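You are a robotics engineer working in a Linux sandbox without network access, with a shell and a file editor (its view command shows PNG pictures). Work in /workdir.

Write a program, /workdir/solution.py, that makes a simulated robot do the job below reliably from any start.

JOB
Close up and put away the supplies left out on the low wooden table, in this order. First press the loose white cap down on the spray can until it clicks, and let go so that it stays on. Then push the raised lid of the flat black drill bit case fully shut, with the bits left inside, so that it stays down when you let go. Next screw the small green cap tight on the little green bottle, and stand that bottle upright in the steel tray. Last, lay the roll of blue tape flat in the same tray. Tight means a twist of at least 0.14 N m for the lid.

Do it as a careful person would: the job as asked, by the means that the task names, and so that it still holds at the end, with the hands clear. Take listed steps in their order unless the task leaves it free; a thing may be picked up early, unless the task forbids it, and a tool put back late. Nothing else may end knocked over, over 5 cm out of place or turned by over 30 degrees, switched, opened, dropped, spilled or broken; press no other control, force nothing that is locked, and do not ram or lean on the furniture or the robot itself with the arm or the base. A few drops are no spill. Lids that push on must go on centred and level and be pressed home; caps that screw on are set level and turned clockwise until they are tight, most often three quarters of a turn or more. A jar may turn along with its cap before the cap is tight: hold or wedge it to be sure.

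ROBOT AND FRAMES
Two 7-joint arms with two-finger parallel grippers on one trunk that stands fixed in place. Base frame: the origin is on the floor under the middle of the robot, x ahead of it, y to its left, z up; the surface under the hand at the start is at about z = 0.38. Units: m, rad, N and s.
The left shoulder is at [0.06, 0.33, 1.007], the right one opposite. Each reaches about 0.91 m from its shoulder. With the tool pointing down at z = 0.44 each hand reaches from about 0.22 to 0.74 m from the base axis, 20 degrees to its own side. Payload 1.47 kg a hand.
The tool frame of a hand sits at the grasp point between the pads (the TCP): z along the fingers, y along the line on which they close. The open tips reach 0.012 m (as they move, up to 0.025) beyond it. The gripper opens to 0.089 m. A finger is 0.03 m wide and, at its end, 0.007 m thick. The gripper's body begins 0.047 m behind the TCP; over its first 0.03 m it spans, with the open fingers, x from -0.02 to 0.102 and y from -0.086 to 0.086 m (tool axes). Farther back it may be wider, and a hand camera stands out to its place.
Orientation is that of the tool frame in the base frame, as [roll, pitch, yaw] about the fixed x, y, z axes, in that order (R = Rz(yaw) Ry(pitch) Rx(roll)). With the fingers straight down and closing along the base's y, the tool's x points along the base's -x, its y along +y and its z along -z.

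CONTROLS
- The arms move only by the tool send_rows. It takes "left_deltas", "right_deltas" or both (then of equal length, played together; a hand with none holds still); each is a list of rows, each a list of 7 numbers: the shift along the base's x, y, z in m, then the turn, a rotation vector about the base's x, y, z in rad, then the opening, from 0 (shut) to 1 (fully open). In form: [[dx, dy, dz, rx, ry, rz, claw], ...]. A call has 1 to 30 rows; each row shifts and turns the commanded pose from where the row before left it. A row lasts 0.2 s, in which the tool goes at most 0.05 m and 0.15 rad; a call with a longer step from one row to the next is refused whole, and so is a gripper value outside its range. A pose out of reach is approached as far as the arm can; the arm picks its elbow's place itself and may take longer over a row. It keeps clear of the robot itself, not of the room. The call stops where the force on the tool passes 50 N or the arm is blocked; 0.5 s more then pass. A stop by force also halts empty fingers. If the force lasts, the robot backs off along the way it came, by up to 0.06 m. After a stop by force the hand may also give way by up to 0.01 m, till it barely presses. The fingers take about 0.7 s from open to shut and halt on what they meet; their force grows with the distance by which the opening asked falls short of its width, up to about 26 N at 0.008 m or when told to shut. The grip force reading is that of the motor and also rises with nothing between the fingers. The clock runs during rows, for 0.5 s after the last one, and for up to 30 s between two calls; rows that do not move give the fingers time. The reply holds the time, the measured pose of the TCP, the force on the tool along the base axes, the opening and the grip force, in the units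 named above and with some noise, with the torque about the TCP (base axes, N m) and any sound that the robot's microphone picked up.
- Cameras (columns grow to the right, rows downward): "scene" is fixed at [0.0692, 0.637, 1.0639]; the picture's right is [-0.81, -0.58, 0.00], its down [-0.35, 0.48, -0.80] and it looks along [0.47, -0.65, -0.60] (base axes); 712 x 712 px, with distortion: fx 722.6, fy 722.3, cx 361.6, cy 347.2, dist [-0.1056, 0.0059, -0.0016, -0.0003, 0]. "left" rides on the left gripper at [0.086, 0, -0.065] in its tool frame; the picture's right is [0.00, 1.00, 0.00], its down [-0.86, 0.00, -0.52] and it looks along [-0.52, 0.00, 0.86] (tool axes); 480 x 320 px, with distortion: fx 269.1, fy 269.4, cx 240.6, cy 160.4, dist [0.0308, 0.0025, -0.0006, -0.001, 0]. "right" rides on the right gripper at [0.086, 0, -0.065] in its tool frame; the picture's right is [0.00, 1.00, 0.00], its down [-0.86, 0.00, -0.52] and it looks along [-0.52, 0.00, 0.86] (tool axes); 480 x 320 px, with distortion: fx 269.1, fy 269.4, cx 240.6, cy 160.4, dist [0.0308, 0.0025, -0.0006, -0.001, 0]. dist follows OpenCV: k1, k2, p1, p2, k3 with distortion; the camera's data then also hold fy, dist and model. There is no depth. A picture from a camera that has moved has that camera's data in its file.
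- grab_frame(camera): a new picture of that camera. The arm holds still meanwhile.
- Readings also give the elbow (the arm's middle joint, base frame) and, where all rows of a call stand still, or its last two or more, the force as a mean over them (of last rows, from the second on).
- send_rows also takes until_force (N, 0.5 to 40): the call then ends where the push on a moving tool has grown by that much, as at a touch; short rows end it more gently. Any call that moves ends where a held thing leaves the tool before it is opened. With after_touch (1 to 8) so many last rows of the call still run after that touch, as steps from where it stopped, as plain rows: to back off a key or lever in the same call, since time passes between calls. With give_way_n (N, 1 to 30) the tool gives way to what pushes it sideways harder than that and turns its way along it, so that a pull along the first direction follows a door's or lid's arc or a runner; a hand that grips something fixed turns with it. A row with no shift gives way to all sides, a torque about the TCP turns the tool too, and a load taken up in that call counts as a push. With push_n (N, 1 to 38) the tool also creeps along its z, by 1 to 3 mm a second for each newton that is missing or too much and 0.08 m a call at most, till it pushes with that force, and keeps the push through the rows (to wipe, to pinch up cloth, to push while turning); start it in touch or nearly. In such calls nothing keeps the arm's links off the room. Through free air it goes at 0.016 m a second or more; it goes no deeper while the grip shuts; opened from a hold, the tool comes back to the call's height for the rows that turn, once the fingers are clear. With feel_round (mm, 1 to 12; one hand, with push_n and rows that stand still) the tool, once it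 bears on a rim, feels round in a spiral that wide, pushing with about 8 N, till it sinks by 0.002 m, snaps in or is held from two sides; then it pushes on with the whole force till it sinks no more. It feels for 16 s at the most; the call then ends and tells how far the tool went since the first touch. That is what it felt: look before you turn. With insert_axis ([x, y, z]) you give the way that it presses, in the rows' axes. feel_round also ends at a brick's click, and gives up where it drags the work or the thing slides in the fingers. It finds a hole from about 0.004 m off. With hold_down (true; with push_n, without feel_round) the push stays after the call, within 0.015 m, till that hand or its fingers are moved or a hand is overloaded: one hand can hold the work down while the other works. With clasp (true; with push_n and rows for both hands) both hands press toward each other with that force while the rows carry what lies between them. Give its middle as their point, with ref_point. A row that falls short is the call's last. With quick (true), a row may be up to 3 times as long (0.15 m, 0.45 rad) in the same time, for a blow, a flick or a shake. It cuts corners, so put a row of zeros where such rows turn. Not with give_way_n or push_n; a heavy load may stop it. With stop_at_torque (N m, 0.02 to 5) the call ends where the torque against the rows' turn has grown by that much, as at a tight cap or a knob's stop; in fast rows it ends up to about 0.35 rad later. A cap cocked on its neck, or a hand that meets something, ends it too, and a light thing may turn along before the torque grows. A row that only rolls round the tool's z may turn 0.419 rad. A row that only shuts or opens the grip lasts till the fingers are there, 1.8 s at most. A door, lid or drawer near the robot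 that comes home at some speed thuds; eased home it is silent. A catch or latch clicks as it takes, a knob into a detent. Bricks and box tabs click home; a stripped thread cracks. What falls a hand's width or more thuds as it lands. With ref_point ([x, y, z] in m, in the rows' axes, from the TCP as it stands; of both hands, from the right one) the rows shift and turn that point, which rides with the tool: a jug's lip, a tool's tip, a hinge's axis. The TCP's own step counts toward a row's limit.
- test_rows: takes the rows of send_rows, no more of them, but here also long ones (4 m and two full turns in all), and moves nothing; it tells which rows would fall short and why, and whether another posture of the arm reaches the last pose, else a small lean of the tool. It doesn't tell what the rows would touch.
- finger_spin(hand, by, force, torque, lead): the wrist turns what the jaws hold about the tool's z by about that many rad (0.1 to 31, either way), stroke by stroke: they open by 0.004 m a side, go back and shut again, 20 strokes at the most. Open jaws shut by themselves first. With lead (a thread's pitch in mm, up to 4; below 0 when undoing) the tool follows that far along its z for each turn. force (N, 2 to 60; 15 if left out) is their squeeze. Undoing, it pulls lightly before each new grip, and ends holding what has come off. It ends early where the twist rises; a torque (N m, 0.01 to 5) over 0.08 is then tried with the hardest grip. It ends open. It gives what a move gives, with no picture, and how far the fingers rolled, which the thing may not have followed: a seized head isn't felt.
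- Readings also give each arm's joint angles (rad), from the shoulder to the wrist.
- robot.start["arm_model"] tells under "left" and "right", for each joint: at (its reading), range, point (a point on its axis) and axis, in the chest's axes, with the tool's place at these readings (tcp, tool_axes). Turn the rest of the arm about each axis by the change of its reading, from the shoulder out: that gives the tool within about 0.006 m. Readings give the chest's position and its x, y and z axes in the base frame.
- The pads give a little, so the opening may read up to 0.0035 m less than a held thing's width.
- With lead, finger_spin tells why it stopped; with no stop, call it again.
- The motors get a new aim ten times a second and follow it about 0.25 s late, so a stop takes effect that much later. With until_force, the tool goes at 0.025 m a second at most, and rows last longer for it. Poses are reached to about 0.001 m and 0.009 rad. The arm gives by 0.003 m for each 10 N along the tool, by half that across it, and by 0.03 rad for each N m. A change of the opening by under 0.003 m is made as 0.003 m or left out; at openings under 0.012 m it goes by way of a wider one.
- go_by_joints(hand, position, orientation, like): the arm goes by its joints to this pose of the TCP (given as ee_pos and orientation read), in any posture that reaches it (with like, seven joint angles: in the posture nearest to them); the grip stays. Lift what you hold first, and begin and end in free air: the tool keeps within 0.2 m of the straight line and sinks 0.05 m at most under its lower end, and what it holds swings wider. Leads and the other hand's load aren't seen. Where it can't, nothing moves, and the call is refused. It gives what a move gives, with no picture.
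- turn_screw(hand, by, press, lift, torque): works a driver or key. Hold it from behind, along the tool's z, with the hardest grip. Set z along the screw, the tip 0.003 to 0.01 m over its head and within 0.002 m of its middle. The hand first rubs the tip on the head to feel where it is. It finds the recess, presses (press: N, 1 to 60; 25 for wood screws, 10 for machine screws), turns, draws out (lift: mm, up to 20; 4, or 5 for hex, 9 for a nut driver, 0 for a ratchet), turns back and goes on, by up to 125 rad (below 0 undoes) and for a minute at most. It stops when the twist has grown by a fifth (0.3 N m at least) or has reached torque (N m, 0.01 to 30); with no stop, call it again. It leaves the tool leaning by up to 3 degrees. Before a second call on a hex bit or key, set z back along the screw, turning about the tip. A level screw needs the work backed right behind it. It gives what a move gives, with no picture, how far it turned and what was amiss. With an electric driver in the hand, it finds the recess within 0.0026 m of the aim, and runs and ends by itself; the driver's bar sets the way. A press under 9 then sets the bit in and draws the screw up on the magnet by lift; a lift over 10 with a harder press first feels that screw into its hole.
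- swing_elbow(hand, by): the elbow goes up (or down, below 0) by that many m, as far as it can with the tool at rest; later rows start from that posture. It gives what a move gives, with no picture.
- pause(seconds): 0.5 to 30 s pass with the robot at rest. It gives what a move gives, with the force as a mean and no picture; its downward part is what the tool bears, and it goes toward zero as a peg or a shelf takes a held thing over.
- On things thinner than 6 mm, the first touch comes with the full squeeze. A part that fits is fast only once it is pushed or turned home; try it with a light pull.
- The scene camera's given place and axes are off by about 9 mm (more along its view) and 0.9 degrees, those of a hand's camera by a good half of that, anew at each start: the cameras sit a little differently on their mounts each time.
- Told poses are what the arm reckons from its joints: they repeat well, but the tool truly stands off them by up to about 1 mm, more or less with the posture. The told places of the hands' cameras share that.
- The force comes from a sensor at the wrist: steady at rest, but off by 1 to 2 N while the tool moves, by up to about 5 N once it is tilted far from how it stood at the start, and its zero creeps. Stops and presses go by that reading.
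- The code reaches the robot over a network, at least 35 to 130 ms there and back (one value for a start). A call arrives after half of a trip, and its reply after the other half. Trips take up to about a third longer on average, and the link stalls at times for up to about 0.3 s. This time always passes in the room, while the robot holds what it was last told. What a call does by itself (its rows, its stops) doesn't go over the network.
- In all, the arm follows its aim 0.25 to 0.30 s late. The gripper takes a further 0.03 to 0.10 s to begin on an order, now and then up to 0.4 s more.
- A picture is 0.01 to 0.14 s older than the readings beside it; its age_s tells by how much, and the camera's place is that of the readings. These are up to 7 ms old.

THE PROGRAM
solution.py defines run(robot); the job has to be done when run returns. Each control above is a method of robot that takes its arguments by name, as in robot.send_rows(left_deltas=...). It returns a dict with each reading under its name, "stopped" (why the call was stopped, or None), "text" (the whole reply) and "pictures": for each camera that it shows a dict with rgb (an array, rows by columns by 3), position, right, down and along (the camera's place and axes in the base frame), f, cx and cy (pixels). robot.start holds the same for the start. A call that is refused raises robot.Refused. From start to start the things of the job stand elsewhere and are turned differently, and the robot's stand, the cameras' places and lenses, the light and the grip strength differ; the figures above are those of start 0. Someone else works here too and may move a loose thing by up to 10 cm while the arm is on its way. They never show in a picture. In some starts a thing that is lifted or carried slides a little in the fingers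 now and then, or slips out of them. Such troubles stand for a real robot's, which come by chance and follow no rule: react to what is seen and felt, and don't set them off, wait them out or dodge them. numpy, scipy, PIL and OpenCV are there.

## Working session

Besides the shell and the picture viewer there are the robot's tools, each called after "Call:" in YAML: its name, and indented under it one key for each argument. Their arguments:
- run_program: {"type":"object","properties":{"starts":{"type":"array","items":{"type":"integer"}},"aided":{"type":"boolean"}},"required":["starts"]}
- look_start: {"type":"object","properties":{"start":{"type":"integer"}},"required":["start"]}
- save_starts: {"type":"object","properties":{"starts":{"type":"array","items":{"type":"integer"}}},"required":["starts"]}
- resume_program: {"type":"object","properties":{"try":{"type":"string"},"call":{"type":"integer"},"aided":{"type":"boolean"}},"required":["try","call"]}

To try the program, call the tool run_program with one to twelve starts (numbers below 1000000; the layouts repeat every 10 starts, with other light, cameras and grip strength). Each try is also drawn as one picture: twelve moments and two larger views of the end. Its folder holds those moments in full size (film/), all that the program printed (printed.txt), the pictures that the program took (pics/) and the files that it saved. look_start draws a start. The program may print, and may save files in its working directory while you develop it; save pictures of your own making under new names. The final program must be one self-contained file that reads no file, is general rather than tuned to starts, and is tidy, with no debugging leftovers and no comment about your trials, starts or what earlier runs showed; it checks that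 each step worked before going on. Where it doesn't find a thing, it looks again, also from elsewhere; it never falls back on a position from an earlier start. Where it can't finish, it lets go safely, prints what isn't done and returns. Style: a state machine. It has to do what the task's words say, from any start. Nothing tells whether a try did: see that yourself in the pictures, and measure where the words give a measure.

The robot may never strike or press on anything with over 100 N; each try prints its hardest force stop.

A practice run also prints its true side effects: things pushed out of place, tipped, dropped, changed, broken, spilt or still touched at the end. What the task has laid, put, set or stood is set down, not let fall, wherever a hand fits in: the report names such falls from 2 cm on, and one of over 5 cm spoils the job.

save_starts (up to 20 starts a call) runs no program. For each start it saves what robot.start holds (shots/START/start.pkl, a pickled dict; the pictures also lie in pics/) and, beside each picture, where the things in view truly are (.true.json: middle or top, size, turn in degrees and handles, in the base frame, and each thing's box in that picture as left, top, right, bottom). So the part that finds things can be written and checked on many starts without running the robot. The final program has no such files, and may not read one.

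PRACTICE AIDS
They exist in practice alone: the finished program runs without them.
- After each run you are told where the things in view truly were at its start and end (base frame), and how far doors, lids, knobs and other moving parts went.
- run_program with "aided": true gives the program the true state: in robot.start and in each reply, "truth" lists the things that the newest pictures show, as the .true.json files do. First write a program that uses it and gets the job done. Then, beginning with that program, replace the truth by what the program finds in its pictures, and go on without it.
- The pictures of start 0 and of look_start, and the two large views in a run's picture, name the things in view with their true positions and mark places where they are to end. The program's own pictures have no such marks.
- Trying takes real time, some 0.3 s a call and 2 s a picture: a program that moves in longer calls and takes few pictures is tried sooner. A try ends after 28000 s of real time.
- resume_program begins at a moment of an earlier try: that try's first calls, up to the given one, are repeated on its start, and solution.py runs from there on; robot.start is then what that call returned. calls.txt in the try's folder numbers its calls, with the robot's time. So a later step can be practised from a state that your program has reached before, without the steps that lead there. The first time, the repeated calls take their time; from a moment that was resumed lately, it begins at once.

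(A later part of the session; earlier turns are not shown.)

```bash
cd /workdir/dev && cat parts/d_job.py
```

```text
# ---------------------------------------------------------------- the job

TRAVEL = 0.64
TILTS = (0.0, 0.15, 0.3, 0.45, 0.6)
STROKE = 0.4
TIGHT = 0.22
ELBOW_UP, ELBOW_OUT = 0.2, 1.0


def yaws_of(side):
    return OUTWARD[side] * np.arange(-1.5, 5.4, 0.15)


def descent(poses, *heights):
    """Paths that come down on the poses from these heights above them."""
    return np.stack([moved(poses, up=height) for height in heights], -2)


def hold_path(spot, yaw, tilt):
    """How a slanted hand comes down behind the bottle and in round its body."""
    grip = pose_of(spot + 0.068 * UP, yaw, tilt)
    grip = moved(grip, -0.012 * tool_axes(grip)[..., 2])
    back = -heading(grip[..., 3])
    return np.stack([moved(grip, 0.03 * back, 0.19, -0.6, -0.35), moved(grip, 0.03 * back, 0.14, 0.0, -0.25),
                     moved(grip, 0.03 * back, 0.08, 0.0, -0.15), moved(grip, 0.025 * back, 0.01), grip], -2)


def screw_path(spot, yaw):
    """How the other hand, facing the one that holds, comes down on the neck and makes a stroke."""
    seated = grasp_of(GREEN_CAP, 0.0).pose_at(spot + CAP_SEAT[BOTTLE] * UP, yaw + np.pi)
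    return np.stack([moved(seated, up=0.05, yaw=STROKE), moved(seated, yaw=STROKE), seated,
                     moved(seated, yaw=-STROKE)], -2)


def aside_of(hold):
    """Where the screwing hand swings its elbow out of the way of the arm that holds, and back."""
    return pose_of(np.array([0.52, hold[-1, 1] + 0.2, TRAVEL + 0.01]), hold[-1, 3] + np.pi, 0.0)


class State(enum.Enum):
    SURVEY = enum.auto()
    FETCH_WHITE_CAP = enum.auto()
    FIT_WHITE_CAP = enum.auto()
    PRESS_WHITE_CAP = enum.auto()
    SHUT_CASE = enum.auto()
    STAGE_BOTTLE = enum.auto()
    HOLD_BOTTLE = enum.auto()
    FETCH_GREEN_CAP = enum.auto()
    SEAT_GREEN_CAP = enum.auto()
    TIGHTEN = enum.auto()
    STOW_BOTTLE = enum.auto()
    STOW_TAPE = enum.auto()
    CHECK = enum.auto()
    RECOVER = enum.auto()
    GIVE_UP = enum.auto()
    END = enum.auto()


class Job:
    def __init__(self, robot):
        self.link = Link(robot)
        self.left, self.right = Arm(self.link, 'left'), Arm(self.link, 'right')
        self.arms = (self.left, self.right)
        self.room = Room()
        self.room.parking = {arm.side: arm.home for arm in self.arms}
        self.things = self.room.things
        self.sight = Sight(robot, self.room)
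        self.hold = None
        self.awkward = []
        self.clicked = self.tight = False
        self.screwed = 0.0
        self.setbacks = 0

    def run(self):
        state = State.SURVEY
        while state is not State.END:
            print(state.name.lower().replace('_', ' '))
            try:
                state = getattr(self, state.name.lower())()
            except Setback as setback:
                print(f'  setback: {setback}')
                self.setbacks += 1
                state = State.RECOVER if self.setbacks <= 5 else State.GIVE_UP

    def open_steps(self):
        """The steps that are not done, in their order, each with the state that begins it."""
        def stowed(name):
            return name in self.things and TRAY in self.things and self.room.in_tray(name)

        def closed(name):
            return name in self.things and self.things[name].closed

        steps = [(closed(CAN), State.FETCH_WHITE_CAP, 'the white cap is not on the can'),
                 (self.clicked, State.PRESS_WHITE_CAP, 'the white cap is not pressed home'),
                 (closed(CASE), State.SHUT_CASE, 'the drill bit case is not shut'),
                 (closed(BOTTLE) and self.tight, State.STAGE_BOTTLE, 'the green cap is not tight on the bottle'),
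                 (stowed(BOTTLE), State.STOW_BOTTLE, 'the bottle does not stand in the tray'),
                 (stowed(TAPE), State.STOW_TAPE, 'the tape does not lie in the tray')]
        return [(state, words) for done, state, words in steps if not done]

    def next_step(self):
        return next((state for state, _ in self.open_steps()), State.CHECK)

    # -------------------------------------------------- getting there

    def other(self, arm):
        return self.right if arm is self.left else self.left

    def routes(self, arm, goal):
        """Clear ways to a pose, two at each height, the shortest first. Loads go low; empty hands go over everything."""
        start = arm.aim
        near = apart(start, goal) < 0.04 and abs(start[3] - goal[3]) < 0.4
        lowest = min(start[2], goal[2]) if arm.load or near else min(start[2], TRAVEL) if self.hold is not None else TRAVEL
        vias = [None, *grid(np.arange(0.34, 0.6, 0.06), np.arange(-0.36, 0.37, 0.06))]
        ways = []
        for height, via in itertools.product(np.arange(lowest, max(lowest, 0.72) + 0.01, 0.03), vias):
            way = [moved(pose, up=max(0.0, height - pose[2])) for pose in (start, goal)]
            if via is not None:
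                share = apart(start, via) / (apart(start, via) + apart(via, goal) + 1e-9)
                way.insert(1, np.concatenate([via, (way[0] + share * (way[1] - way[0]))[2:]]))
            ways.append((sum(apart(a, b) for a, b in zip(way, way[1:])) + 3 * height + 0.03 * len(way), height, way + [goal]))
        found = collections.Counter()
        for _, height, way in sorted(ways, key=lambda item: item[0]):
            poses = sampled([start] + way)
            if found[height] < 4 and np.isfinite(reach_cost(arm.side, poses[len(poses) // 10:])).all():
                gaps = self.room.gaps(arm.side, poses, arm.span, load=arm.load)
                gaps = np.column_stack([gaps, arm.gap_to(self.other(arm), poses)])
                needed = np.minimum(0.025, np.minimum(gaps[0], gaps[-1]) - 0.002)
                if (gaps.min(0) > needed).all() and gaps[-1, -1] > 0:
                    found[height] += 1
                    if found[height] in (1, 4):
                        yield way

    def can_return(self, arm, path):
        """Whether an arm can follow a path, clear of the other arm, and get back to its parking place unwound."""
        back = [moved(path[-1], up=max(0.0, TRAVEL - path[-1][2])), self.room.parking[arm.side]]
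        if self.hold is not None:
            back = []
        trail, links = arm.trail(arm.joints, [arm.aim, *path, *back], self.room)
        if trail is None or abs(trail[-1, 4]) > 0.6 and self.hold is None:
            return False
        other = self.other(arm)
        gaps = link_gap(links, other.chain.links(other.joints))
        return gaps.min() > min(0.02, gaps[0] - 0.005)

    def travel(self, arm, path):
        """Goes to the first pose of a path if the arm can also follow the rest. Returns whether it did."""
        for way in self.routes(arm, path[0]):
            whole = [*way, *path[1:]]
            if self.can_return(arm, whole) and self.link.fits({arm.side: arm.trial_rows(whole)}):
                arm.go(*way)
                return True
        return False

    def parking(self, arm):
        poses = raised(arm.side, 0.39, OUTWARD[arm.side] * np.arange(-0.1, 0.46, 0.02))
        roomy = self.room.gaps(arm.side, poses, FULL)[:, 1:].min(-1) > 0.06
        return poses[roomy & (OUTWARD[arm.side] * (poses[:, 1] - arm.home[1]) < 0.11)][-1]

    def park(self, arm):
        goal = self.room.parking[arm.side]
        if np.abs(arm.pose - goal).max() > 0.05 and not self.travel(arm, [goal]):
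            arm.go(moved(arm.aim, up=max(0.0, 0.7 - arm.pose[2]), tilt=-arm.aim[4]))
            if not self.travel(arm, [goal]):
                raise Setback(f'the {arm.side} hand finds no way back')

    def make_way(self, arm):
        other = self.other(arm)
        if not other.load and not (self.hold is not None and other is self.right):
            self.park(other)

    def travel_to_best(self, options, what):
        """Of the options (cost, arm, path), goes to the start of the best that the arm can follow."""
        failed = []
        for cost, arm, path in sorted((o for o in options if np.isfinite(o[0])), key=lambda o: o[0]):
            if any(arm is other and np.abs((path - tried) * [10, 10, 10, 1, 3]).max() < 0.4 for other, tried in failed):
                continue
            self.make_way(arm)
            print('    try', what, arm.side, 'cost %.2f' % cost, path[-1])  #DEV
            if self.travel(arm, path):
                return arm, path
            failed.append((arm, path))
            if len(failed) == 10:
                break
        raise Setback(f'no clear way to the {what}')

    def options(self, arm, paths, width, skip=(), extra=0.0, load=None):
        """The paths as options (cost, arm, path), the best first."""
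        cost = self.room.cost(arm.side, paths, width, skip, load) + extra
        cost += 0.12 * np.abs(paths[:, 0, 3] - arm.pose[3]) + np.abs(paths[:, -1, 4])
        return [(cost[i], arm, paths[i]) for i in np.argsort(cost)]

    def approach(self, name, plan):
        """Brings a hand over a thing and looks at it there, starting anew if it is not where it was."""
        for _ in range(4):
            was = self.things[name]
            arm, path = self.travel_to_best(plan(), name)
            if not self.sight.find(name, [self.sight.look(arm)]):
                self.search(name, arm)
                continue
            now = self.things[name]
            if apart(was.at, now.at) < 0.008 and abs(wrap(was.yaw - now.yaw)) < 0.1:
                return arm, moved(path, now.at - was.at)
            print('    MOVED', name, was.at, now.at)  #DEV
        raise Setback(f'the {name} does not stay put')

    def overlook(self, arm, point, twist, tilt):
        """Looks down from high over a place, with the wrist turned by so much."""
        offsets = np.arange(-0.16, 0.17, 0.04)
        spots = grid(point[0] + offsets, point[1] + offsets, [0.74])
        poses = pose_of(spots, bearing(arm.side, spots) + OUTWARD[arm.side] * twist, tilt)[:, None]
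        self.travel_to_best(self.options(arm, poses, FULL, extra=15 * apart(spots, point)), 'view of the table')
        return self.sight.look(arm)

    def look_round(self):
        """Looks at the whole table with both hands, each from three sides, and finds everything on it."""
        views, aside = [], 0.2 * (self.setbacks % 3)
        for arm in self.arms:
            arm.go(pose_of(arm.home[:3], arm.aim[3] + bearing(arm.side, arm.home) - bearing(arm.side, arm.aim), 0.0))
            arm.straighten()
            views.append(self.sight.look(arm))
        self.sight.find_wall(views)
        self.room.parking = {arm.side: self.parking(arm) for arm in self.arms}
        for arm in self.arms:
            out = OUTWARD[arm.side]
            views.append(self.overlook(arm, (0.42 + out * 0.03, out * (0.08 + aside / 4)), 1.9 - aside, -0.3))
            views.append(self.overlook(arm, (0.52 + out * 0.03, out * (0.12 - aside / 4)), 3.6 - aside, -0.1))
            if self.travel(arm, [arm.home]):
                arm.straighten()
            self.park(arm)
        self.sight.survey(views)

    def search(self, name, arm):
        """Looks for a thing from higher up, from one side after another."""
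        start, views = arm.aim, []
        for ahead, turn in ((0.0, 0.0), (0.09, 0.0), (0.03, 1.2), (0.03, -1.2), (-0.08, 0.0)):
            if self.travel(arm, [moved(start, ahead * heading(start[3]), up=0.72 - start[2], yaw=turn)]):
                views.append(self.sight.look(arm))
                if self.sight.find(name, views, anywhere=True):
                    return
        raise Setback(f'the {name} is not to be seen')

    def close_in(self, arm, name, poses, force=3.5):
        """Feels its way through poses toward a thing. Returns whether the way was free and the thing stayed put."""
        start = self.things[name].at
        for pose in poses:
            touched = arm.feel(moved(pose, self.things[name].at - start), force=force)
            if touched or not self.sight.confirm(name, self.sight.look(arm)):
                return False
        return True

    # -------------------------------------------------- taking and setting down

    def placings(self, arm, load, points, hover):
        """Paths, at every yaw, on which a load is set on one of these points."""
        poses = load.pose_at(np.atleast_2d(points)[:, None], yaws_of(arm.side)).reshape(-1, 5)
        return descent(poses, hover, hover / 2, 0.015, 0.0)

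    def take(self, name, onward, arms=None, tilts=TILTS):
        """Picks a thing up. `onward` gives the options for delivering a given load with a given arm."""
        def plan():
            options = []
            for arm, tilt in itertools.product(arms or self.arms, tilts):
                load = grasp_of(name, tilt)
                paths = self.placings(arm, load, self.things[name].at, 0.07)
                extra, _, delivery = onward(arm, load)[0]
                extra += (4 * tilt if HEIGHT[name] < 0.03 else 0.0) + 0.06 * np.abs(paths[:, 0, 3] - delivery[0, 3])
                extra += self.room.cost(arm.side, paths[:, -1:], load.width, [name]) / 2
                grasps = self.options(arm, paths, min(load.width + 0.024, FULL), [name], extra)
                cost, _, grasp = grasps[0]
                if np.isfinite(cost):
                    lifted = moved(grasp[-1], up=delivery[0, 2] - grasp[-1, 2])
                    trail, _ = arm.trail(arm.joints, [arm.aim, *grasp, lifted, *delivery], self.room, gap=0.02)
                    print('      grasp', arm.side, tilt, 'cost %.2f' % cost, 'yaws', grasp[0, 3].round(2), delivery[0, 3].round(2), None if trail is None else (np.abs(trail[:, 5]).min().round(2), trail[-1].round(1)))  #DEV
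                    options += [(cost + (4.0 if trail is None else max(abs(trail[-1, 4]) - 1.0, 0.0)), arm, path) for cost, _, path in grasps]
            return options

        for _ in range(3):
            for arm in arms or self.arms:
                if arm.width < FULL and self.hold is None or arm is self.left:
                    arm.width = FULL
            arm, path = self.approach(name, plan)
            load = grasp_of(name, path[-1, 4])
            arm.width = min(load.width + 0.024, FULL)
            if self.close_in(arm, name, path[1::2]):
                arm.settle(load.pose_at(self.things[name].at, path[-1, 3]))
                width = arm.grip(0.0)
                if -0.2 * load.width - 0.002 < width - load.width < 0.008 and self.lift(arm, replace(load, width=width)):
                    return arm
                arm.grip(load.width + 0.024)
            arm.go(moved(arm.aim, up=path[0, 2] - arm.aim[2]))
        raise Setback(f'the {name} cannot be gripped')

    def lift(self, arm, load):
        """Lifts what the fingers have shut on. Returns whether it came along; else it is back on the table."""
        thing, grasp = self.things.pop(load.name), arm.aim
        arm.load = replace(load, foot=(thing.at - arm.pose[:3]) @ arm.axes * [1, 0, 1], closed=thing.closed)
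        self.sight.look(arm, resting=True)
        arm.go(moved(grasp, up=0.025))
        self.sight.look(arm)
< truncated lines 303-383 >
...T[body]
            if self.lower(arm, np.append(self.things[body].at[:2], seat), path[0, 3], clearance, body):
                if settle(arm.foot[2] - seat):
                    return
            arm.go(moved(arm.aim, up=max(0.0, path[0, 2] - arm.aim[2])))
        raise Setback(f'the {name} does not come down on the {body}')

    def fit_white_cap(self):
        arm = next(arm for arm in self.arms if arm.load)
        self.put_on(arm, CAN, lambda: self.can_options(arm, arm.load), 0.04, lambda height: abs(height) < 0.009)
        self.clicked = self.press(arm, 17.0, 0.014)
        arm.grip(FULL)
        self.things[CAN].closed = True
        arm.go(moved(arm.aim, up=0.07))
        if not self.sight.find(CAN, [self.sight.look(arm)]) or not self.things[CAN].closed:
            self.clicked = False
            raise Setback('the white cap did not stay on the can')
        return self.next_step()

    def press(self, arm, force, depth):
        """Presses down by steps till it snaps or the force is reached, and eases off. Returns whether it snapped."""
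        rest, start = arm.read('contact_force')[2], arm.aim[2]
        while not self.link.snapped and start - arm.aim[2] < depth and arm.read('contact_force')[2] - rest < force:
            arm.nudge(up=-0.002)
        snapped = self.link.snapped
        arm.nudge(up=max(arm.pose[2] - arm.aim[2], 0.0), rows=2)
        return snapped

    def press_white_cap(self):
        top = CAP_SEAT[CAN] + HEIGHT[WHITE_CAP]

        def plan():
            options = []
            for arm, tilt in itertools.product(self.arms, TILTS):
                tips = pose_of(self.things[CAN].at + UP * (top + 0.015 * np.sin(tilt)), yaws_of(arm.side), tilt)
                tips = moved(tips, -tip_length(0.0) * tool_axes(tips)[..., 2] + 0.012 * np.sign(tilt) * heading(tips[:, 3]))
                options += self.options(arm, descent(tips, 0.05, 0.0), FULL, [CAN])
            return options

        arm, path = self.approach(CAN, plan)
        arm.grip(0.0)
        if arm.feel(moved(path[-1], up=-0.006)):
            snapped = self.press(arm, 30.0, 0.024)
            self.clicked = snapped or arm.pose[2] - path[-1, 2] < 0.0015
        arm.go(path[0])
        arm.grip(FULL)
        if not self.clicked:
            raise Setback('the white cap does not go home')
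        return self.next_step()

    def shut_case(self):
        def plan():
            case, options = self.things[CASE], []
            back = heading(case.yaw)
            angles = np.radians([90, 90, 90, 70, 50, 30, 15, 0])[:, None]
            lid = case.at + CASE_SIZE[0] * back + (CASE_SIZE[2] + 0.005) * UP
            lid = lid + 0.044 * (np.sin(angles) * UP - np.cos(angles) * back) + (0.012 + 0.004 * np.sin(angles)) * back
            lid[:2] += (0.018 - 0.056 * min(np.cos(case.lid), 0.0)) * back
            lid[0] += 0.06 * UP
            lid[-1] = lid[-2] * [1, 1, 0] + (TABLE + 0.0255) * UP
            for arm, tilt, aside in itertools.product(self.arms, TILTS[:4], (-0.035, 0.0, 0.035)):
                points = lid + aside * heading(case.yaw + np.pi / 2) + 0.015 * np.sin(tilt) * UP
                paths = pose_of(points[None], yaws_of(arm.side)[:, None], tilt)
                paths = moved(paths, -tip_length(0.0) * tool_axes(paths)[..., 2])
                askew = 0.5 * np.abs(np.sin(paths[:, 0, 3] - case.yaw)) + 15 * abs(aside)
                options += self.options(arm, paths, 0.0, [CASE], askew + self.room.cost(arm.side, paths[:, :1], FULL, [CASE]))
            return options

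        arm, path = self.approach(CASE, plan)
        arm.grip(0.0)
        if arm.feel(path[1]):
            arm.go(path[0])
            raise Setback('something is in the way behind the lid')
        arm.feel(*path[2:-1], force=8.0)
        if arm.feel(moved(path[-1], up=-0.006)):
            self.press(arm, 10.0, 0.012)
        height = arm.pose[2] - path[-1, 2]
        arm.go(moved(arm.aim, up=0.09))
        arm.grip(FULL)
        if not self.sight.find(CASE, [self.sight.look(arm)]) or not self.things[CASE].closed or height > 0.004:
            self.things[CASE].closed = False
            raise Setback('the lid of the case is not down')
        return self.next_step()

    def holds(self, spots, margin, worst=np.inf):
        """Yields (spot, yaw, tilt) at which the right hand can hold the bottle while the left one screws."""
        rows = np.array([[*spot, bearing('right', spot) + off_line, tilt] for spot in spots
                         for off_line in np.arange(-0.9, -0.25, 0.075) for tilt in (0.87, 0.96)])
        spot, yaw, tilt = rows[:, :3], rows[:, 3], rows[:, 4]
        cost = 4 * np.abs(apart(spot, SHOULDER['right']) - 0.54) + np.abs(yaw - bearing('right', spot) + 0.5) + 4 * (0.96 - tilt)
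        cost += self.room.cost('right', hold_path(spot, yaw, tilt), FULL, [BOTTLE])
        cost += self.room.cost('left', screw_path(spot, yaw), 0.04, [BOTTLE, GREEN_CAP, 'right'])
        if GREEN_CAP in self.things:
            cost += 20 * np.clip(0.2 - apart(spot, self.things[GREEN_CAP].at), 0, None)
        cost += sum(10 * (apart(spot, other) < 0.03) for other in self.awkward)
        left, right = self.arms
        for i in np.argsort(cost)[:300]:
            if cost[i] >= worst:
                return
            hold, strokes = hold_path(spot[i], yaw[i], tilt[i]), screw_path(spot[i], yaw[i])
            aside = aside_of(hold)
            _, holder = right.trail(right.chain.straight(right.home), [right.home, *hold], self.room, margin)
            joints, _ = left.trail(left.chain.straight(left.home), [left.home, aside], self.room)
            if holder is not None and joints is not None:
                joints = left.chain.swung(joints[-1], aside, ELBOW_OUT)
                _, screwer = left.trail(joints, [aside, moved(strokes[0], up=0.06), *strokes], self.room)
                if screwer is not None: print('    hold', rows[i], 'cost %.2f' % cost[i], 'gap %.3f' % link_gap(screwer, holder[-1]).min(), 'rank', (cost < cost[i]).sum())  #DEV
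                if screwer is not None and link_gap(screwer, holder[-1]).min() > 0.02 + margin / 15:
                    yield spot[i], yaw[i], tilt[i]

    def spot_to_hold(self, spots, worst=np.inf):
        """The best of these spots at which the bottle can be held in more than one way, or None."""
        ways = collections.Counter()
        for spot, _, _ in self.holds(spots, 0.22, worst):
            ways[tuple(spot)] += 1
            if ways[tuple(spot)] == 2:
                return tuple(spot)
        return None

    def stage_bottle(self):
        """Brings bottle and cap to where the two hands can work on them."""
        if not self.things[BOTTLE].closed:
            paths = self.placings(self.left, grasp_of(GREEN_CAP, 0.0), self.things[GREEN_CAP].at, 0.07)
            if self.room.cost('left', paths, 0.05, [GREEN_CAP]).min() > 8:
                self.shift(GREEN_CAP, self.free_spots(GREEN_CAP, [0.45, 0.25]))
        if not self.room.in_tray(BOTTLE) and self.spot_to_hold([self.things[BOTTLE].at], 5.0):
            return State.HOLD_BOTTLE
        spots = self.room.spots(0.02)
        spot = self.spot_to_hold(spots[self.room.free_radius(spots, [BOTTLE]) > RADIUS[BOTTLE] + 0.015])
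        if not spot:
            raise Setback('there is no room to hold the bottle')
        self.shift(BOTTLE, np.array(spot))
        return State.HOLD_BOTTLE

    def hold_bottle(self):
        arm, bottle = self.right, self.things[BOTTLE]
        self.park(self.left)
        self.park(arm)
        arm.go(arm.home)
        arm.straighten()
        paths = [hold_path(*hold) for hold in itertools.islice(self.holds([bottle.at], 0.1), 4)]
        self.awkward.append(bottle.at)
        self.hold = next((path for path in paths if self.travel(arm, [*path, *path[-2::-1]])), None)
        if self.hold is None:
            raise Setback('the bottle cannot be held where it stands')
        for pose in self.hold[1:3]:
            arm.go(pose)
            if not self.sight.confirm(BOTTLE, self.sight.look(arm), 0.012):
                raise Setback('the bottle is not where it stood')
            self.things[BOTTLE] = bottle
        if arm.feel(*self.hold[3:], force=5.0):
            raise Setback('the holding hand met something')
        arm.settle(self.hold[-1])
        if abs(arm.grip(0.0) - 2 * RADIUS[BOTTLE]) > 0.005:
            raise Setback('the bottle is not between the fingers')
        if not self.travel(self.left, [aside_of(self.hold)]):
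            raise Setback('the screwing hand cannot get ready')
        self.awkward.pop()
        self.left.swing(ELBOW_OUT)
        return State.TIGHTEN if self.things[BOTTLE].closed else State.FETCH_GREEN_CAP

    def let_bottle_go(self):
        left, right = self.arms
        if left.pose[2] < 0.7 and self.travel(left, [aside_of(self.hold)]):
            left.swing(ELBOW_UP)
        self.park(left)
        path, self.hold = self.hold, None
        right.grip(FULL)
        right.go(*[pose for pose in path[-2::-1] if pose[2] > right.pose[2]])
        self.park(right)
        if not left.load:
            left.go(left.home)
            left.straighten()

    def neck_options(self, *_):
        return [(0.0, self.left, screw_path(self.things[BOTTLE].at, self.hold[-1, 3]))]

    def fetch_green_cap(self):
        self.take(GREEN_CAP, self.neck_options, [self.left], [0.0])
        return State.SEAT_GREEN_CAP

    def seat_green_cap(self):
        def settle(height):
            if 0.004 < height < 0.014:
                arm.nudge(rows=2, push_n=8, feel_round=4)
            return abs(arm.foot[2] - TABLE - CAP_SEAT[BOTTLE]) < 0.004

        arm = self.left
        self.put_on(arm, BOTTLE, self.neck_options, 0.02, settle)
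        self.things[BOTTLE].at = np.append(arm.foot[:2], TABLE)
        self.things[BOTTLE].closed, self.screwed = True, 0.0
        arm.grip(0.04)
        return State.TIGHTEN

    def tighten(self):
        arm = self.left
        path = screw_path(self.things[BOTTLE].at, self.hold[-1, 3])
        if apart(arm.pose, path[0]) > 0.01:
            _, path = self.approach(BOTTLE, self.neck_options)
            arm.grip(0.04)
        start, twist = path[1], 0.0
        for _ in range(14):
            sunk = 0.0025 * min(self.screwed / 4.7, 1.0)
            arm.settle(moved(start, up=-0.0005 - sunk))
            rest = arm.read('torque')[2]
            if abs(arm.grip(0.0) - 2 * RADIUS[GREEN_CAP]) > 0.003:
                raise Setback('the green cap is not between the fingers')
            stopped = twist > 0.08 or arm.nudge(-0.0004, -2 * STROKE, 8, stop_at_torque=0.13)
            twist = arm.read('torque')[2] - rest
            while (stopped or twist > 0.08) and twist < TIGHT and start[3] - arm.pose[3] < 2 * STROKE + 0.1:
                arm.nudge(yaw=-0.04)
                twist = arm.read('torque')[2] - rest
            self.screwed += start[3] - arm.pose[3]
            print('    screwed %.2f twist %.2f holder %.2f' % (self.screwed, twist, self.right.read('torque')[2]))  #DEV
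            arm.grip(0.04)
            if twist >= TIGHT:
                break
        else:
            raise Setback('the green cap does not get tight')
        if self.screwed < 2.5:
            raise Setback('the green cap is cocked')
        self.tight = True
        arm.go(moved(arm.aim, up=0.07))
        self.let_bottle_go()
        return self.next_step()

    def tray_points(self, name):
        """Places on the tray's floor for a thing, clear of the walls and of what lies there."""
        tray = self.things[TRAY]
        x, y = np.subtract(TRAY_FLOOR[:2], RADIUS[name] + 0.005)
        local = grid([-x, -x + 0.006, x - 0.006, x], np.linspace(-y, y, 5), [TRAY_FLOOR[2]])
        return tray.at + local @ turned(tray.yaw).T

    def tray_options(self, arm, load, points, extra):
        paths = self.placings(arm, load, points, 0.04)
        return self.options(arm, paths, load.width + 0.007, (), np.repeat(extra, len(paths) // len(points)), load)

    def room_for_tape(self, point):
        """What it would cost to lay the tape in the tray with the bottle standing on this point."""
        bottle = self.things.get(BOTTLE)
        self.things[BOTTLE] = Thing(BOTTLE, point, closed=True)
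        points = self.tray_points(TAPE)
        points = points[apart(points, point) > 0.06]
        cost = min(self.tray_options(arm, grasp_of(TAPE, 0.0), points, np.zeros(len(points)))[0][0] for arm in self.arms)
        self.things.pop(BOTTLE)
        if bottle:
            self.things[BOTTLE] = bottle
        return min(cost, 50.0)

    def stow(self, name):
        def choices():
            points = self.tray_points(name)
            if name == TAPE:
                extra = np.zeros(len(points))
            else:
                points = points[[1, 2, 3, -4, -3, -2]]
                extra = np.array([self.room_for_tape(point) for point in points])
            return points, extra + sum(30 * np.exp(-apart(points, point) / 0.008) for point in blocked)

        blocked = []
        places = choices()
        arm = self.take(name, lambda arm, load: self.tray_options(arm, load, *places))
        for _ in range(3):
            _, path = self.approach(TRAY, lambda: self.tray_options(arm, arm.load, *choices()))
            if self.set_down(arm, path, 0.007, TRAY):
                view = self.sight.look(arm)
                self.sight.find(TRAY, [view])
                if not self.sight.find(name, [view]) or not self.room.in_tray(name):
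                    raise Setback(f'the {name} is not in the tray')
                return self.next_step()
            blocked.append(arm.foot)
        raise Setback(f'the {name} does not come down on the floor of the tray')

    def stow_bottle(self):
        return self.stow(BOTTLE)

    def stow_tape(self):
        return self.stow(TAPE)

    def check(self):
        for arm in self.arms:
            self.park(arm)
        self.look_round()
        if self.open_steps():
            raise Setback(self.open_steps()[0][1])
        print('the job is done')
        return State.END

    def free_hands(self):
        for arm in self.arms:
            if not arm.load and not (arm is self.right and self.hold is not None):
                arm.grip(max(arm.width, arm.read('opening') + 0.012))
        if self.hold is not None:
            self.let_bottle_go()
        for arm in self.arms:
            if arm.load:
                self.set_on_table(arm, self.free_spots(arm.load.name, [max(arm.pose[0], 0.42), arm.pose[1]]))
        for arm in self.arms:
            self.park(arm)
            arm.grip(FULL)

    def recover(self):
        self.free_hands()
        return State.SURVEY

    def give_up(self):
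        try:
            self.free_hands()
        except Setback as setback:
            print(f'  setback: {setback}')
        for _, words in self.open_steps():
            print(f'not done: {words}')
        return State.END


def run(robot):
    Job(robot).run()
```

```bash
cd /workdir/dev && sed -n 296,390p parts/d_job.py
```

```text
    def lift(self, arm, load):
        """Lifts what the fingers have shut on. Returns whether it came along; else it is back on the table."""
        thing, grasp = self.things.pop(load.name), arm.aim
        arm.load = replace(load, foot=(thing.at - arm.pose[:3]) @ arm.axes * [1, 0, 1], closed=thing.closed)
        self.sight.look(arm, resting=True)
        arm.go(moved(grasp, up=0.025))
        self.sight.look(arm)
        if arm.foot[2] - thing.at[2] > 0.017:
            return True
        arm.feel(grasp, force=3.0)
        self.things[load.name] = thing
        return False

    def lower(self, arm, point, yaw, clearance, base=None):
        """Lowers the load on a point, which may lie on another thing. Returns whether something bore it."""
        arm.settle(arm.load.pose_at(point + clearance * UP, yaw))
        view = self.sight.look(arm)
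        if base:
            was = self.things[base].at
            if not self.sight.confirm(base, view):
                return False
            point = point + self.things[base].at - was
        arm.settle(arm.load.pose_at(point + clearance * UP, yaw))
        touched = arm.feel(arm.load.pose_at(point - 0.012 * UP, yaw), force=3.0)
        if abs(arm.foot[2] - point[2]) > 0.003:
            self.sight.look(arm)
        print('    lowered', touched, 'height %.1f' % (1000 * (arm.foot[2] - point[2])))  #DEV
        return touched

    def set_down(self, arm, path, opening, base=None):
        """Sets the load down at the end of a path, lets go and draws back. Returns whether it came down there."""
        load = arm.load
        point = path[-1, :3] + tool_axes(path[-1]) @ load.foot
        point[2] = TABLE + (TRAY_FLOOR[2] if base else 0.0)
        touched = self.lower(arm, point, path[-1, 3], 0.03, base)
        tips = spheres_at(arm.side, arm.pose, load.width)[0][:, 2].min() - 0.004
        if not touched or min(arm.foot[2], tips) - point[2] > 0.005:
            arm.go(moved(arm.aim, up=max(0.0, path[0, 2] - arm.aim[2])))
            return False
        self.things[load.name] = Thing(load.name, np.append(arm.foot[:2], point[2]), closed=load.closed)
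        arm.grip(load.width + opening)
        arm.go(moved(arm.aim, up=0.07))
        arm.grip(FULL)
        return True

    def table_options(self, arm, load, spots):
        return self.options(arm, self.placings(arm, load, spots, 0.03), load.width + 0.012, load=load)

    def set_on_table(self, arm, spots):
        name = arm.load.name
        for _ in range(3):
            _, path = self.travel_to_best(self.table_options(arm, arm.load, spots), f'place for the {name}')
            if self.set_down(arm, path, 0.012):
                if not self.sight.find(name, [self.sight.look(arm)]):
                    raise Setback(f'the {name} does not stand where it was put')
                return
        raise Setback(f'the {name} cannot be set down')

    def shift(self, name, spots):
        """Moves a thing to one of these places on the table."""
        self.set_on_table(self.take(name, lambda arm, load: self.table_options(arm, load, spots)), spots)

    def free_spots(self, name, near, count=4):
        spots = self.room.spots(0.02)
        roomy = np.minimum(self.room.free_radius(spots, [name]) - RADIUS[name], 0.04)
        return spots[np.argsort(apart(spots, near) - 8 * roomy)[:count]]

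    # -------------------------------------------------- states

    def survey(self):
        self.look_round()
        if ONLY_SURVEY: return State.END  #DEV
        return self.next_step()

    def can_options(self, arm, load):
        paths = self.placings(arm, load, self.things[CAN].at + CAP_SEAT[CAN] * UP, 0.06)
        return self.options(arm, paths, FULL, [CAN], load=load)

    def fetch_white_cap(self):
        self.take(WHITE_CAP, self.can_options)
        return State.FIT_WHITE_CAP

    def put_on(self, arm, body, plan, clearance, settle):
        """Lowers the cap in hand till it sits on its can or bottle; `settle` helps it if it stays too high."""
        name = arm.load.name
        for _ in range(3):
            _, path = self.approach(body, plan)
            seat = TABLE + CAP_SEAT[body]
            if self.lower(arm, np.append(self.things[body].at[:2], seat), path[0, 3], clearance, body):
                if settle(arm.foot[2] - seat):
                    return
            arm.go(moved(arm.aim, up=max(0.0, path[0, 2] - arm.aim[2])))
        raise Setback(f'the {name} does not come down on the {body}')

    def fit_white_cap(self):
```

```bash
cd /workdir/dev && cat parts/c_motion.py
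```

```text
# ---------------------------------------------------------------- room and reach

def hand_spheres(width):
    """The hand as spheres [x, y, z, radius] in its tool frame."""
    tip, pad = tip_length(width), width / 2
    half = [(x, pad + 0.0035, tip - z, 0.004) for x in (-0.011, 0, 0.011) for z in (0.004, 0.013, 0.022)]
    half += [(x, pad + 0.007, tip - z, 0.008) for x in (-0.007, 0.007) for z in (0.034, 0.047)]
    knuckle = 0.043 + 0.35 * width
    half += [(0, (pad + knuckle) / 2, tip - 0.056, 0.014), (0, knuckle, tip - 0.064, 0.015),
             (0, 0.036, -0.068, 0.023), (0, 0.022, -0.098, 0.036), (-0.039, 0.005, -0.093, 0.019)]
    middle = [(0, 0, -0.069, 0.023), (-0.039, 0, -0.108, 0.021), (0.095, 0, -0.078, 0.028),
              (0.06, 0, -0.105, 0.014)] + [(0, 0, -z, 0.048) for z in (0.14, 0.18, 0.22, 0.26)]
    half = np.array(half)
    return np.concatenate([half, half * [1, -1, 1, 1], middle])


def wrist_centre(side, poses):
    along = tool_axes(poses)[..., 2]
    on_axis = poses[..., :3] - 0.247 * along
    inward = SHOULDER[side] - on_axis
    return on_axis + 0.076 * unit(inward - along * np.sum(inward * along, -1, keepdims=True))


def spheres_at(side, poses, width, load=None):
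    """Middles and radii of the spheres that make up hand, load and wrist in these poses."""
    hand = np.concatenate([hand_spheres(width), load.spheres()]) if load else hand_spheres(width)
    wrist = wrist_centre(side, poses)
    bulge = wrist + 0.05 * heading(bearing(side, wrist) + OUTWARD[side] * np.pi / 2)
    points = poses[..., None, :3] + hand[:, :3] @ np.swapaxes(tool_axes(poses), -1, -2)
    return np.concatenate([points, np.stack([wrist, bulge], -2)], -2), np.append(hand[:, 3], [0.055, 0.05])


def bearing(side, points):
    """The heading from a shoulder to these points."""
    way = np.asarray(points)[..., :3] - SHOULDER[side]
    return np.arctan2(way[..., 1], way[..., 0])


def raised(side, x, y, tilt=0.0):
    """Poses high over the table, with the hand's camera turned toward the robot's middle."""
    point = np.stack(np.broadcast_arrays(x, y, 0.76 if tilt else 0.78), -1)
    return pose_of(point, bearing(side, point) + OUTWARD[side] * 0.55, tilt)


def reach_cost(side, poses):
    """Grows as the arm nears its full stretch; infinite beyond it or beyond the wrist's turn."""
    spare = 0.642 - np.linalg.norm(wrist_centre(side, poses) - SHOULDER[side], axis=-1)
    twist = OUTWARD[side] * (poses[..., 3] - bearing(side, poses))
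    cost = 0.012 / (np.clip(spare, 0, 0.07) + 0.006) + 0.8 * np.clip(-twist, 0, None)
    return np.where((spare > 0) & (twist > -0.65) & (twist < 6.0), cost, np.inf)


@dataclass
class Block:
    """An upright box with rounded corners; with a wall thickness, only its sides."""
    middle: np.ndarray
    half: tuple
    yaw: float = 0.0
    corner: float = 0.0
    wall: float = 0.0

    def distance(self, points):
        q = np.abs((points - self.middle) @ turned(self.yaw)) - self.half
        x, y, z = q[..., 0] + self.corner, q[..., 1] + self.corner, q[..., 2]
        side = np.hypot(np.maximum(x, 0), np.maximum(y, 0)) + np.minimum(np.maximum(x, y), 0) - self.corner
        if self.wall:
            side = np.abs(side + self.wall / 2) - self.wall / 2
        return np.hypot(np.maximum(side, 0), np.maximum(z, 0)) + np.minimum(np.maximum(side, z), 0)


def post(at, radius, height):
    return Block(at + UP * height / 2, (radius, radius, height / 2), corner=radius)


def blocks_of(thing):
    name, at = thing.name, thing.at
    if name == TRAY:
        x, y, z = TRAY_RIM
        return [Block(at + UP * z / 2, (x, y, z / 2), thing.yaw, 0.02, x - TRAY_FLOOR[0])]
    if name == CASE:
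        x, y, z = CASE_SIZE
        swing = -np.cos(thing.lid) * heading(thing.yaw) + np.sin(thing.lid) * UP
        hinge = at + x * heading(thing.yaw) + z * UP
        lid = [Block(hinge + swing * part, (0.007, y, 0.007), thing.yaw) for part in (0.015, 0.035, 0.055)]
        return [Block(at + UP * 0.013, (x, y, 0.013), thing.yaw)] + (lid if thing.lid > 0.2 else [])
    if name == BOTTLE:
        return [post(at, RADIUS[name], 0.095), post(at, RADIUS[GREEN_CAP], 0.134 if thing.closed else HEIGHT[name])]
    return [post(at, RADIUS[name], CAP_SEAT[CAN] + HEIGHT[WHITE_CAP] if thing.closed else HEIGHT[name])]


@dataclass
class Load:
    """A thing in a hand: the middle of its foot in the tool frame, and the tilt that keeps it upright."""
    name: str
    width: float
    foot: np.ndarray
    level: float
    closed: bool = False

    def held(self, arm):
        """The thing as that arm now holds it."""
        axis = arm.axes @ tool_axes(pose_of(UP, 0.0, self.level))[2]
        squeeze = self.width / (2 * RADIUS[WHITE_CAP]) if self.name == WHITE_CAP else 1.0
        return Thing(self.name, arm.pose[:3] + arm.axes @ self.foot, arm.pose[3], axis, closed=self.closed, squeeze=squeeze)

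    def spheres(self):
        rim = (RADIUS[self.name] - 0.003) * heading(np.arange(12) * np.pi / 6)
        levels = np.linspace(0.003, min(HEIGHT[self.name], 0.09) - 0.003, 3)
        points = np.concatenate([rim + UP * level for level in levels] + [[UP * levels[0]]])
        points = self.foot + points @ tool_axes(pose_of(UP, 0.0, self.level))
        return np.column_stack([points, np.full(len(points), 0.003)])

    def pose_at(self, point, yaw):
        """The hand's pose in which the thing stands upright on this point."""
        pose = pose_of(point, yaw, self.level)
        return moved(pose, -tool_axes(pose) @ self.foot)


def grasp_of(name, tilt):
    """How a thing comes to lie in a hand that takes it from above with this tilt."""
    height, depth = GRASP[name]
    width = 2 * NECK if name == BOTTLE else 2 * RADIUS[name]
    floor, corner = (COLLAR, 0.008) if name == BOTTLE else (0.0, 0.015)
    height = max(height, floor + 0.003 + (tip_length(width) - depth) * np.cos(tilt) + corner * abs(np.sin(tilt)))
    return Load(name, width, depth * UP - height * tool_axes(pose_of(UP, 0.0, tilt))[2], tilt)


class Room:
    """What is known to stand where, and how far a hand would keep from it."""

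    def __init__(self):
        self.things = {}
        self.wall = None
        self.bolts = []
        self.footprints = []
        self.parking = {}

    def blocks(self, skip=()):
        found = [Block(np.array([0.0, 0.0, 0.71]), (0.15, 0.46, 0.03))]
        if self.wall:
            yaw, offset = self.wall
            found.append(Block(heading(yaw) * (offset + 0.5), (0.5, 3.0, 3.0), yaw))
        for name, thing in self.things.items():
            if name not in skip:
                found += blocks_of(thing)
        if TRAY in self.things:
            tray = self.things[TRAY]
            found += [post(tray.at + turned(tray.yaw) @ bolt, 0.011, 0.02) for bolt in self.bolts]
        return found

    def gaps(self, side, poses, width, skip=(), load=None, more=()):
        """For each pose, the gap that hand, wrist and load leave to each block."""
        points, radii = spheres_at(side, poses, width, load)
        skip = (*skip, load.name) if load else skip
        return np.stack([(block.distance(points) - radii).min(-1) for block in [*self.blocks(skip), *more]], -1)

    def cost(self, side, paths, width, skip=(), load=None):
        """How cramped each path (an array of poses) is; infinite where it cannot be taken."""
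        cost = reach_cost(side, paths).max(-1)
        able = np.isfinite(cost)
        parked = [post(pose[:3] - 0.025 * heading(pose[3]) - 0.17 * UP, 0.095, 0.5)
                  for other, pose in self.parking.items() if other not in (side, *skip)]
        gaps = self.gaps(side, paths[able], width, skip, load, parked).min(-2)
        cramp = 0.02 / (np.clip(gaps, 0, 0.06) + 0.002) - 0.02 / 0.062
        cost[able] += np.where(gaps > 0.0005, cramp, np.inf).sum(-1)
        return cost

    def spots(self, spacing):
        """Places that are surely on the table: they lie between places where things have stood."""
        hull = cv2.convexHull(np.array(self.footprints, np.float32)[:, :2] * 1000)
        low, high = hull.min((0, 1)) / 1000, hull.max((0, 1)) / 1000
        places = grid(np.arange(low[0], high[0], spacing), np.arange(low[1], high[1], spacing), [TABLE])
        return places[[cv2.pointPolygonTest(hull, (x * 1000, y * 1000), False) >= 0 for x, y, _ in places]]

    def free_radius(self, places, skip=()):
        """How far the nearest thing is from each place on the table."""
        blocks = [Block(b.middle, b.half, b.yaw, b.corner) for b in self.blocks(skip)]
        return np.min([block.distance(places + UP * 0.01) for block in blocks], 0)

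    def over_tray(self, places, margin=0.0):
        tray = self.things[TRAY]
        return (np.abs((places - tray.at) @ turned(tray.yaw))[..., :2] < np.subtract(TRAY_FLOOR[:2], margin)).all(-1)

    def in_tray(self, name):
        return bool(self.over_tray(self.things[name].at, RADIUS[name] - 0.006))


def sampled(path, spacing=0.02):
    """Poses all along the straight legs of a path."""
    poses = [path[0]]
    for a, b in zip(path, path[1:]):
        steps = int(max(np.linalg.norm((b - a)[:3]), 0.12 * np.abs(b - a)[3:].max()) / spacing) + 1
        poses += list(np.linspace(a, b, steps + 1)[1:])
    return np.array(poses)


# ---------------------------------------------------------------- arms

LINK_RADIUS = 0.052


class Link:
    """The robot, with its latest readings."""

    def __init__(self, robot):
        self.robot = robot
        self.reply = robot.start

    def call(self, control, **arguments):
        try:
            self.reply = getattr(self.robot, control)(**arguments)
        except self.robot.Refused as refusal:
            raise Setback(f'{control} was refused: {refusal}') from refusal
        trace(self, control, arguments)  #DEV
        return self.reply

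    @property
    def snapped(self):
        """Whether the last call was heard to snap something home."""
        return any(word in self.reply['text'] for word in ('snap', 'click'))

    def fits(self, rows):
        """Whether the arms could follow these rows (by side) from where they are."""
        length = max(map(len, rows.values()))
        deltas = {f'{side}_deltas': own + [[0.0] * 6 + own[-1][6:]] * (length - len(own)) for side, own in rows.items()}
        try:
            text = self.robot.test_rows(**deltas)['text']
        except self.robot.Refused as refusal:
            print('      test refused', refusal)  #DEV
            return False
        if 'fall short' in text: print('      test:', text[:170].replace('\n', ' | '))  #DEV
        return 'fall short' not in text


def link_gap(own, others):
    return np.linalg.norm(own[..., None, :] - others, axis=-1).min((-1, -2)) - 2 * LINK_RADIUS


class Chain:
    """An arm's joints. Like the robot, it follows a path with the least motion of the joints."""

    def __init__(self, side, model, chest):
        self.side = side
        self.rest, self.limits = np.array(model['at']), np.array(model['range']).T
        self.points, self.axes = np.add(model['point'], chest), unit(np.array(model['axis']))
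        self.tcp, self.tool = np.add(model['tcp'], chest), np.array(model['tool_axes']).T

    def forward(self, joints):
        """The TCP, the tool's axes, and a point on each joint's axis with its direction."""
        turn, shift, points, axes = np.eye(3), np.zeros(3), [], []
        turns = Rotation.from_rotvec((joints - self.rest)[:, None] * self.axes).as_matrix()
        for point, axis, own in zip(self.points, self.axes, turns):
            points.append(turn @ point + shift)
            axes.append(turn @ axis)
            shift, turn = shift + turn @ (point - own @ point), turn @ own
        return turn @ self.tcp + shift, turn @ self.tool, np.array(points), np.array(axes)

    def links(self, joints):
        """Middles of the spheres that make up the arm; its elbow and its wrist bulge outward."""
        tcp, tool, points, axes = self.forward(joints)
        line = np.linspace(points[4] - axes[4] * ((points[4] - points[3]) @ axes[4]), points[4], 5)
        bulges = np.concatenate([np.outer([0.07, 0.06, 0.06, 0.04], axes[3]), np.outer([0.035, 0.06], axes[5])])
        outer = np.concatenate([points[3:4], line]) + OUTWARD[self.side] * bulges
        return np.concatenate([points[2:4], line, outer, tcp - np.outer([0.247, 0.17], tool[:, 2])])

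    def swung(self, joints, pose, third):
        """The joints at the same pose with the elbow swung round till the third joint reads so."""
        joints = joints.copy()
        for value in np.repeat(np.linspace(joints[2], third, 5), 4):
            joints[2] = value
            joints += np.clip(self.step(joints, pose, np.arange(7) != 2), -0.3, 0.3)
        return joints

    def straight(self, pose):
        """The joints at a raised pose with the elbow up and the wrist unwound."""
        out, ahead = OUTWARD[self.side], bearing(self.side, pose)
        return self.swung(np.array([-out * ahead - 0.3, 0.3, 0.5, 2.4, -0.1, 0.7, out * (pose[3] - ahead) - 3.0]), pose, 0.5)

    def margins(self, joints):
        return np.minimum(joints - self.limits[0], self.limits[1] - joints)

    def step(self, joints, pose, free=np.ones(7)):
        """The least change of the free joints that brings the tool toward a pose."""
        tcp, tool, points, axes = self.forward(joints)
        error = np.append(pose[:3] - tcp, 0.3 * Rotation.from_matrix(tool_axes(pose) @ tool.T).as_rotvec())
        jacobian = free[:, None] * np.hstack([np.cross(axes, tcp - points), 0.3 * axes])
        return jacobian @ np.linalg.solve(jacobian.T @ jacobian + 1e-4 * np.eye(6), error)

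    def follow(self, joints, poses, margin):
        """The joints at each pose of a path; None if one of them comes too near its end."""
        needed, trail = np.minimum(margin, self.margins(joints) - 0.02), [joints]
        for pose in poses:
            trail.append(trail[-1] + self.step(trail[-1], pose))
            if (self.margins(trail[-1]) < needed).any() or np.abs(trail[-1] - trail[-2]).max() > 0.6:
                return None
        return np.array(trail)


class Arm:
    """One arm. Rows count from the pose last commanded, so that pose is kept as `aim`."""

    def __init__(self, link, side):
        self.link, self.side = link, side
        self.width = FULL
        self.load = None
        self.aim, self.aim_axes = np.zeros(5), None
        self.chain = Chain(side, link.reply['arm_model'][side], link.reply['chest position'])
        self.aim_at_reading()
        self.home = raised(side, 0.42, self.pose[1], -0.2)

    def read(self, name):
        return np.array(self.link.reply[f'{self.side}_{name}'], float)

    @property
    def axes(self):
        return Rotation.from_euler('xyz', self.read('orientation')).as_matrix()

    @property
    def joints(self):
        return self.read('joint angles')

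    @property
    def pose(self):
        axes = self.axes
        yaw = self.aim[3] + wrap(np.arctan2(-axes[0, 1], axes[1, 1]) - self.aim[3])
        return pose_of(self.read('ee_pos'), yaw, np.arctan2(axes[:, 2] @ heading(yaw), -axes[2, 2]))

    @property
    def span(self):
        """The opening that the fingers have, or are about to have."""
        return self.load.width if self.load else self.width

    @property
    def foot(self):
        """Where the middle of the load's foot is."""
        return self.load.held(self).at

    def aim_at_reading(self):
        self.aim, self.aim_axes = self.pose, self.axes

    def gap_to(self, other, poses):
        """How far this hand would be from the other hand in each of these poses."""
        points, radii = spheres_at(self.side, poses, self.span, self.load)
        others, other_radii = (part[:-2] for part in spheres_at(other.side, other.pose, other.read('opening')))
        return (np.linalg.norm(points[..., None, :] - others, axis=-1) - radii[:, None] - other_radii).min((-1, -2))

    def trail(self, joints, path, room, margin=0.08, gap=0.015):
        """The joints and links along a path, if the joints have room and the links keep clear of everything."""
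        trail = self.chain.follow(joints, sampled(path, 0.01), margin)
        if trail is None:
            return None, None
        links = np.array([self.chain.links(joints) for joints in trail[::3]])
        gaps = np.array([block.distance(links[:, :-2]).min(-1) - LINK_RADIUS for block in room.blocks()])
        return (trail, links) if (gaps.min(1) > np.minimum(gap, gaps[:, 0] - 0.003)).all() else (None, None)

    def take_up(self, pose, joints):
        """From close by, takes up a pose in the posture that these joints give."""
        if np.abs(joints - self.joints).max() > 0.2:
            print('    take up', self.joints, joints)  #DEV
            self.link.call('go_by_joints', hand=self.side, position=pose[:3].tolist(), like=joints.tolist(),
                           orientation=Rotation.from_matrix(tool_axes(pose)).as_euler('xyz').tolist())
            self.aim = pose
            self.aim_at_reading()
        self.go(pose)

    def straighten(self):
        self.take_up(self.home, self.chain.straight(self.home))

    def swing(self, third):
        pose = self.aim
        for value in np.linspace(self.joints[2], third, 3)[1:]:
            self.take_up(pose, self.chain.swung(self.joints, pose, value))

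    def steps(self, path, step, turn):
        """A path cut into one pose for each row."""
        poses = [self.aim]
        for goal in path:
            change = goal - poses[-1]
            count = int(max(np.linalg.norm(change[:3]) / step, np.hypot(*change[3:]) / turn)) + 1
            poses += list(np.linspace(poses[-1], goal, count + 1)[1:])
        return np.array(poses[1:])

    def rows(self, poses):
        shifts = np.diff(poses[:, :3], axis=0, prepend=[self.aim[:3]])
        axes = np.concatenate([[self.aim_axes], tool_axes(poses)])
        spins = Rotation.from_matrix(axes[1:] @ np.swapaxes(axes[:-1], 1, 2)).as_rotvec()
        return np.column_stack([shifts, spins, np.full(len(poses), self.width / FULL)]).tolist()

    def trial_rows(self, path):
        return self.rows(self.steps(path, 0.3, 1.2))

    def send(self, poses, **options):
        """Plays one row for each pose. Returns whether one of the options' stops ended them early."""
        for first in range(0, len(poses), 24):
            part = poses[first:first + 24]
            reply = self.link.call('send_rows', **{f'{self.side}_deltas': self.rows(part)}, **options)
            fell_short = 'out of reach' in reply['text']
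            if reply['stopped'] and "row's line" in reply['stopped']:
                line = sampled([self.aim, *part], 0.0002)
                self.aim = line[np.argmin(np.linalg.norm(line[:, :3] - self.read('ee_pos'), axis=1))]
                self.aim_axes = tool_axes(self.aim)
            elif reply['stopped'] or fell_short:
                self.aim_at_reading()
            else:
                self.aim, self.aim_axes = part[-1], tool_axes(part[-1])
            if self.load and self.read('opening') < 0.6 * self.load.width:
                name, self.load = self.load.name, None
                raise Setback(f'the {name} slipped from the fingers')
            if fell_short or reply['stopped'] and (not options or 'blocked' in reply['stopped']):
                raise Setback(f'the {self.side} arm did not get through: {reply["stopped"] or "out of reach"}')
            if reply['stopped']:
                return True
        return False

    def go(self, *path):
        """Moves along the legs of a path, coming to rest at each corner."""
        for goal in path:
            if np.abs(goal - self.aim).max() > 0.0002:
                self.send(self.steps([goal], 0.025 if self.load else 0.04, 0.115))

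    def settle(self, goal):
        """Goes to a pose in free air and makes up for what the arm is off by."""
        self.go(goal)
        if np.linalg.norm((goal - self.pose)[:3]) > 0.0015:
            self.aim = self.aim + 0.7 * (self.pose - self.aim) * [1, 1, 1, 0, 0]
            self.go(goal)

    def feel(self, *path, force=3.5):
        """Moves slowly along a path. Returns whether something was touched on the way."""
        return self.send(self.steps(path, 0.005, 0.1), until_force=force)

    def nudge(self, up=0.0, yaw=0.0, rows=1, **options):
        """Changes the commanded pose, whatever holds the tool back from it."""
        return self.send(np.linspace(self.aim, moved(self.aim, up=up, yaw=yaw), rows + 1)[1:], **options)

    def grip(self, width):
        self.load, self.width = None, float(min(width, FULL))
        self.nudge()
        return float(self.read('opening'))
```

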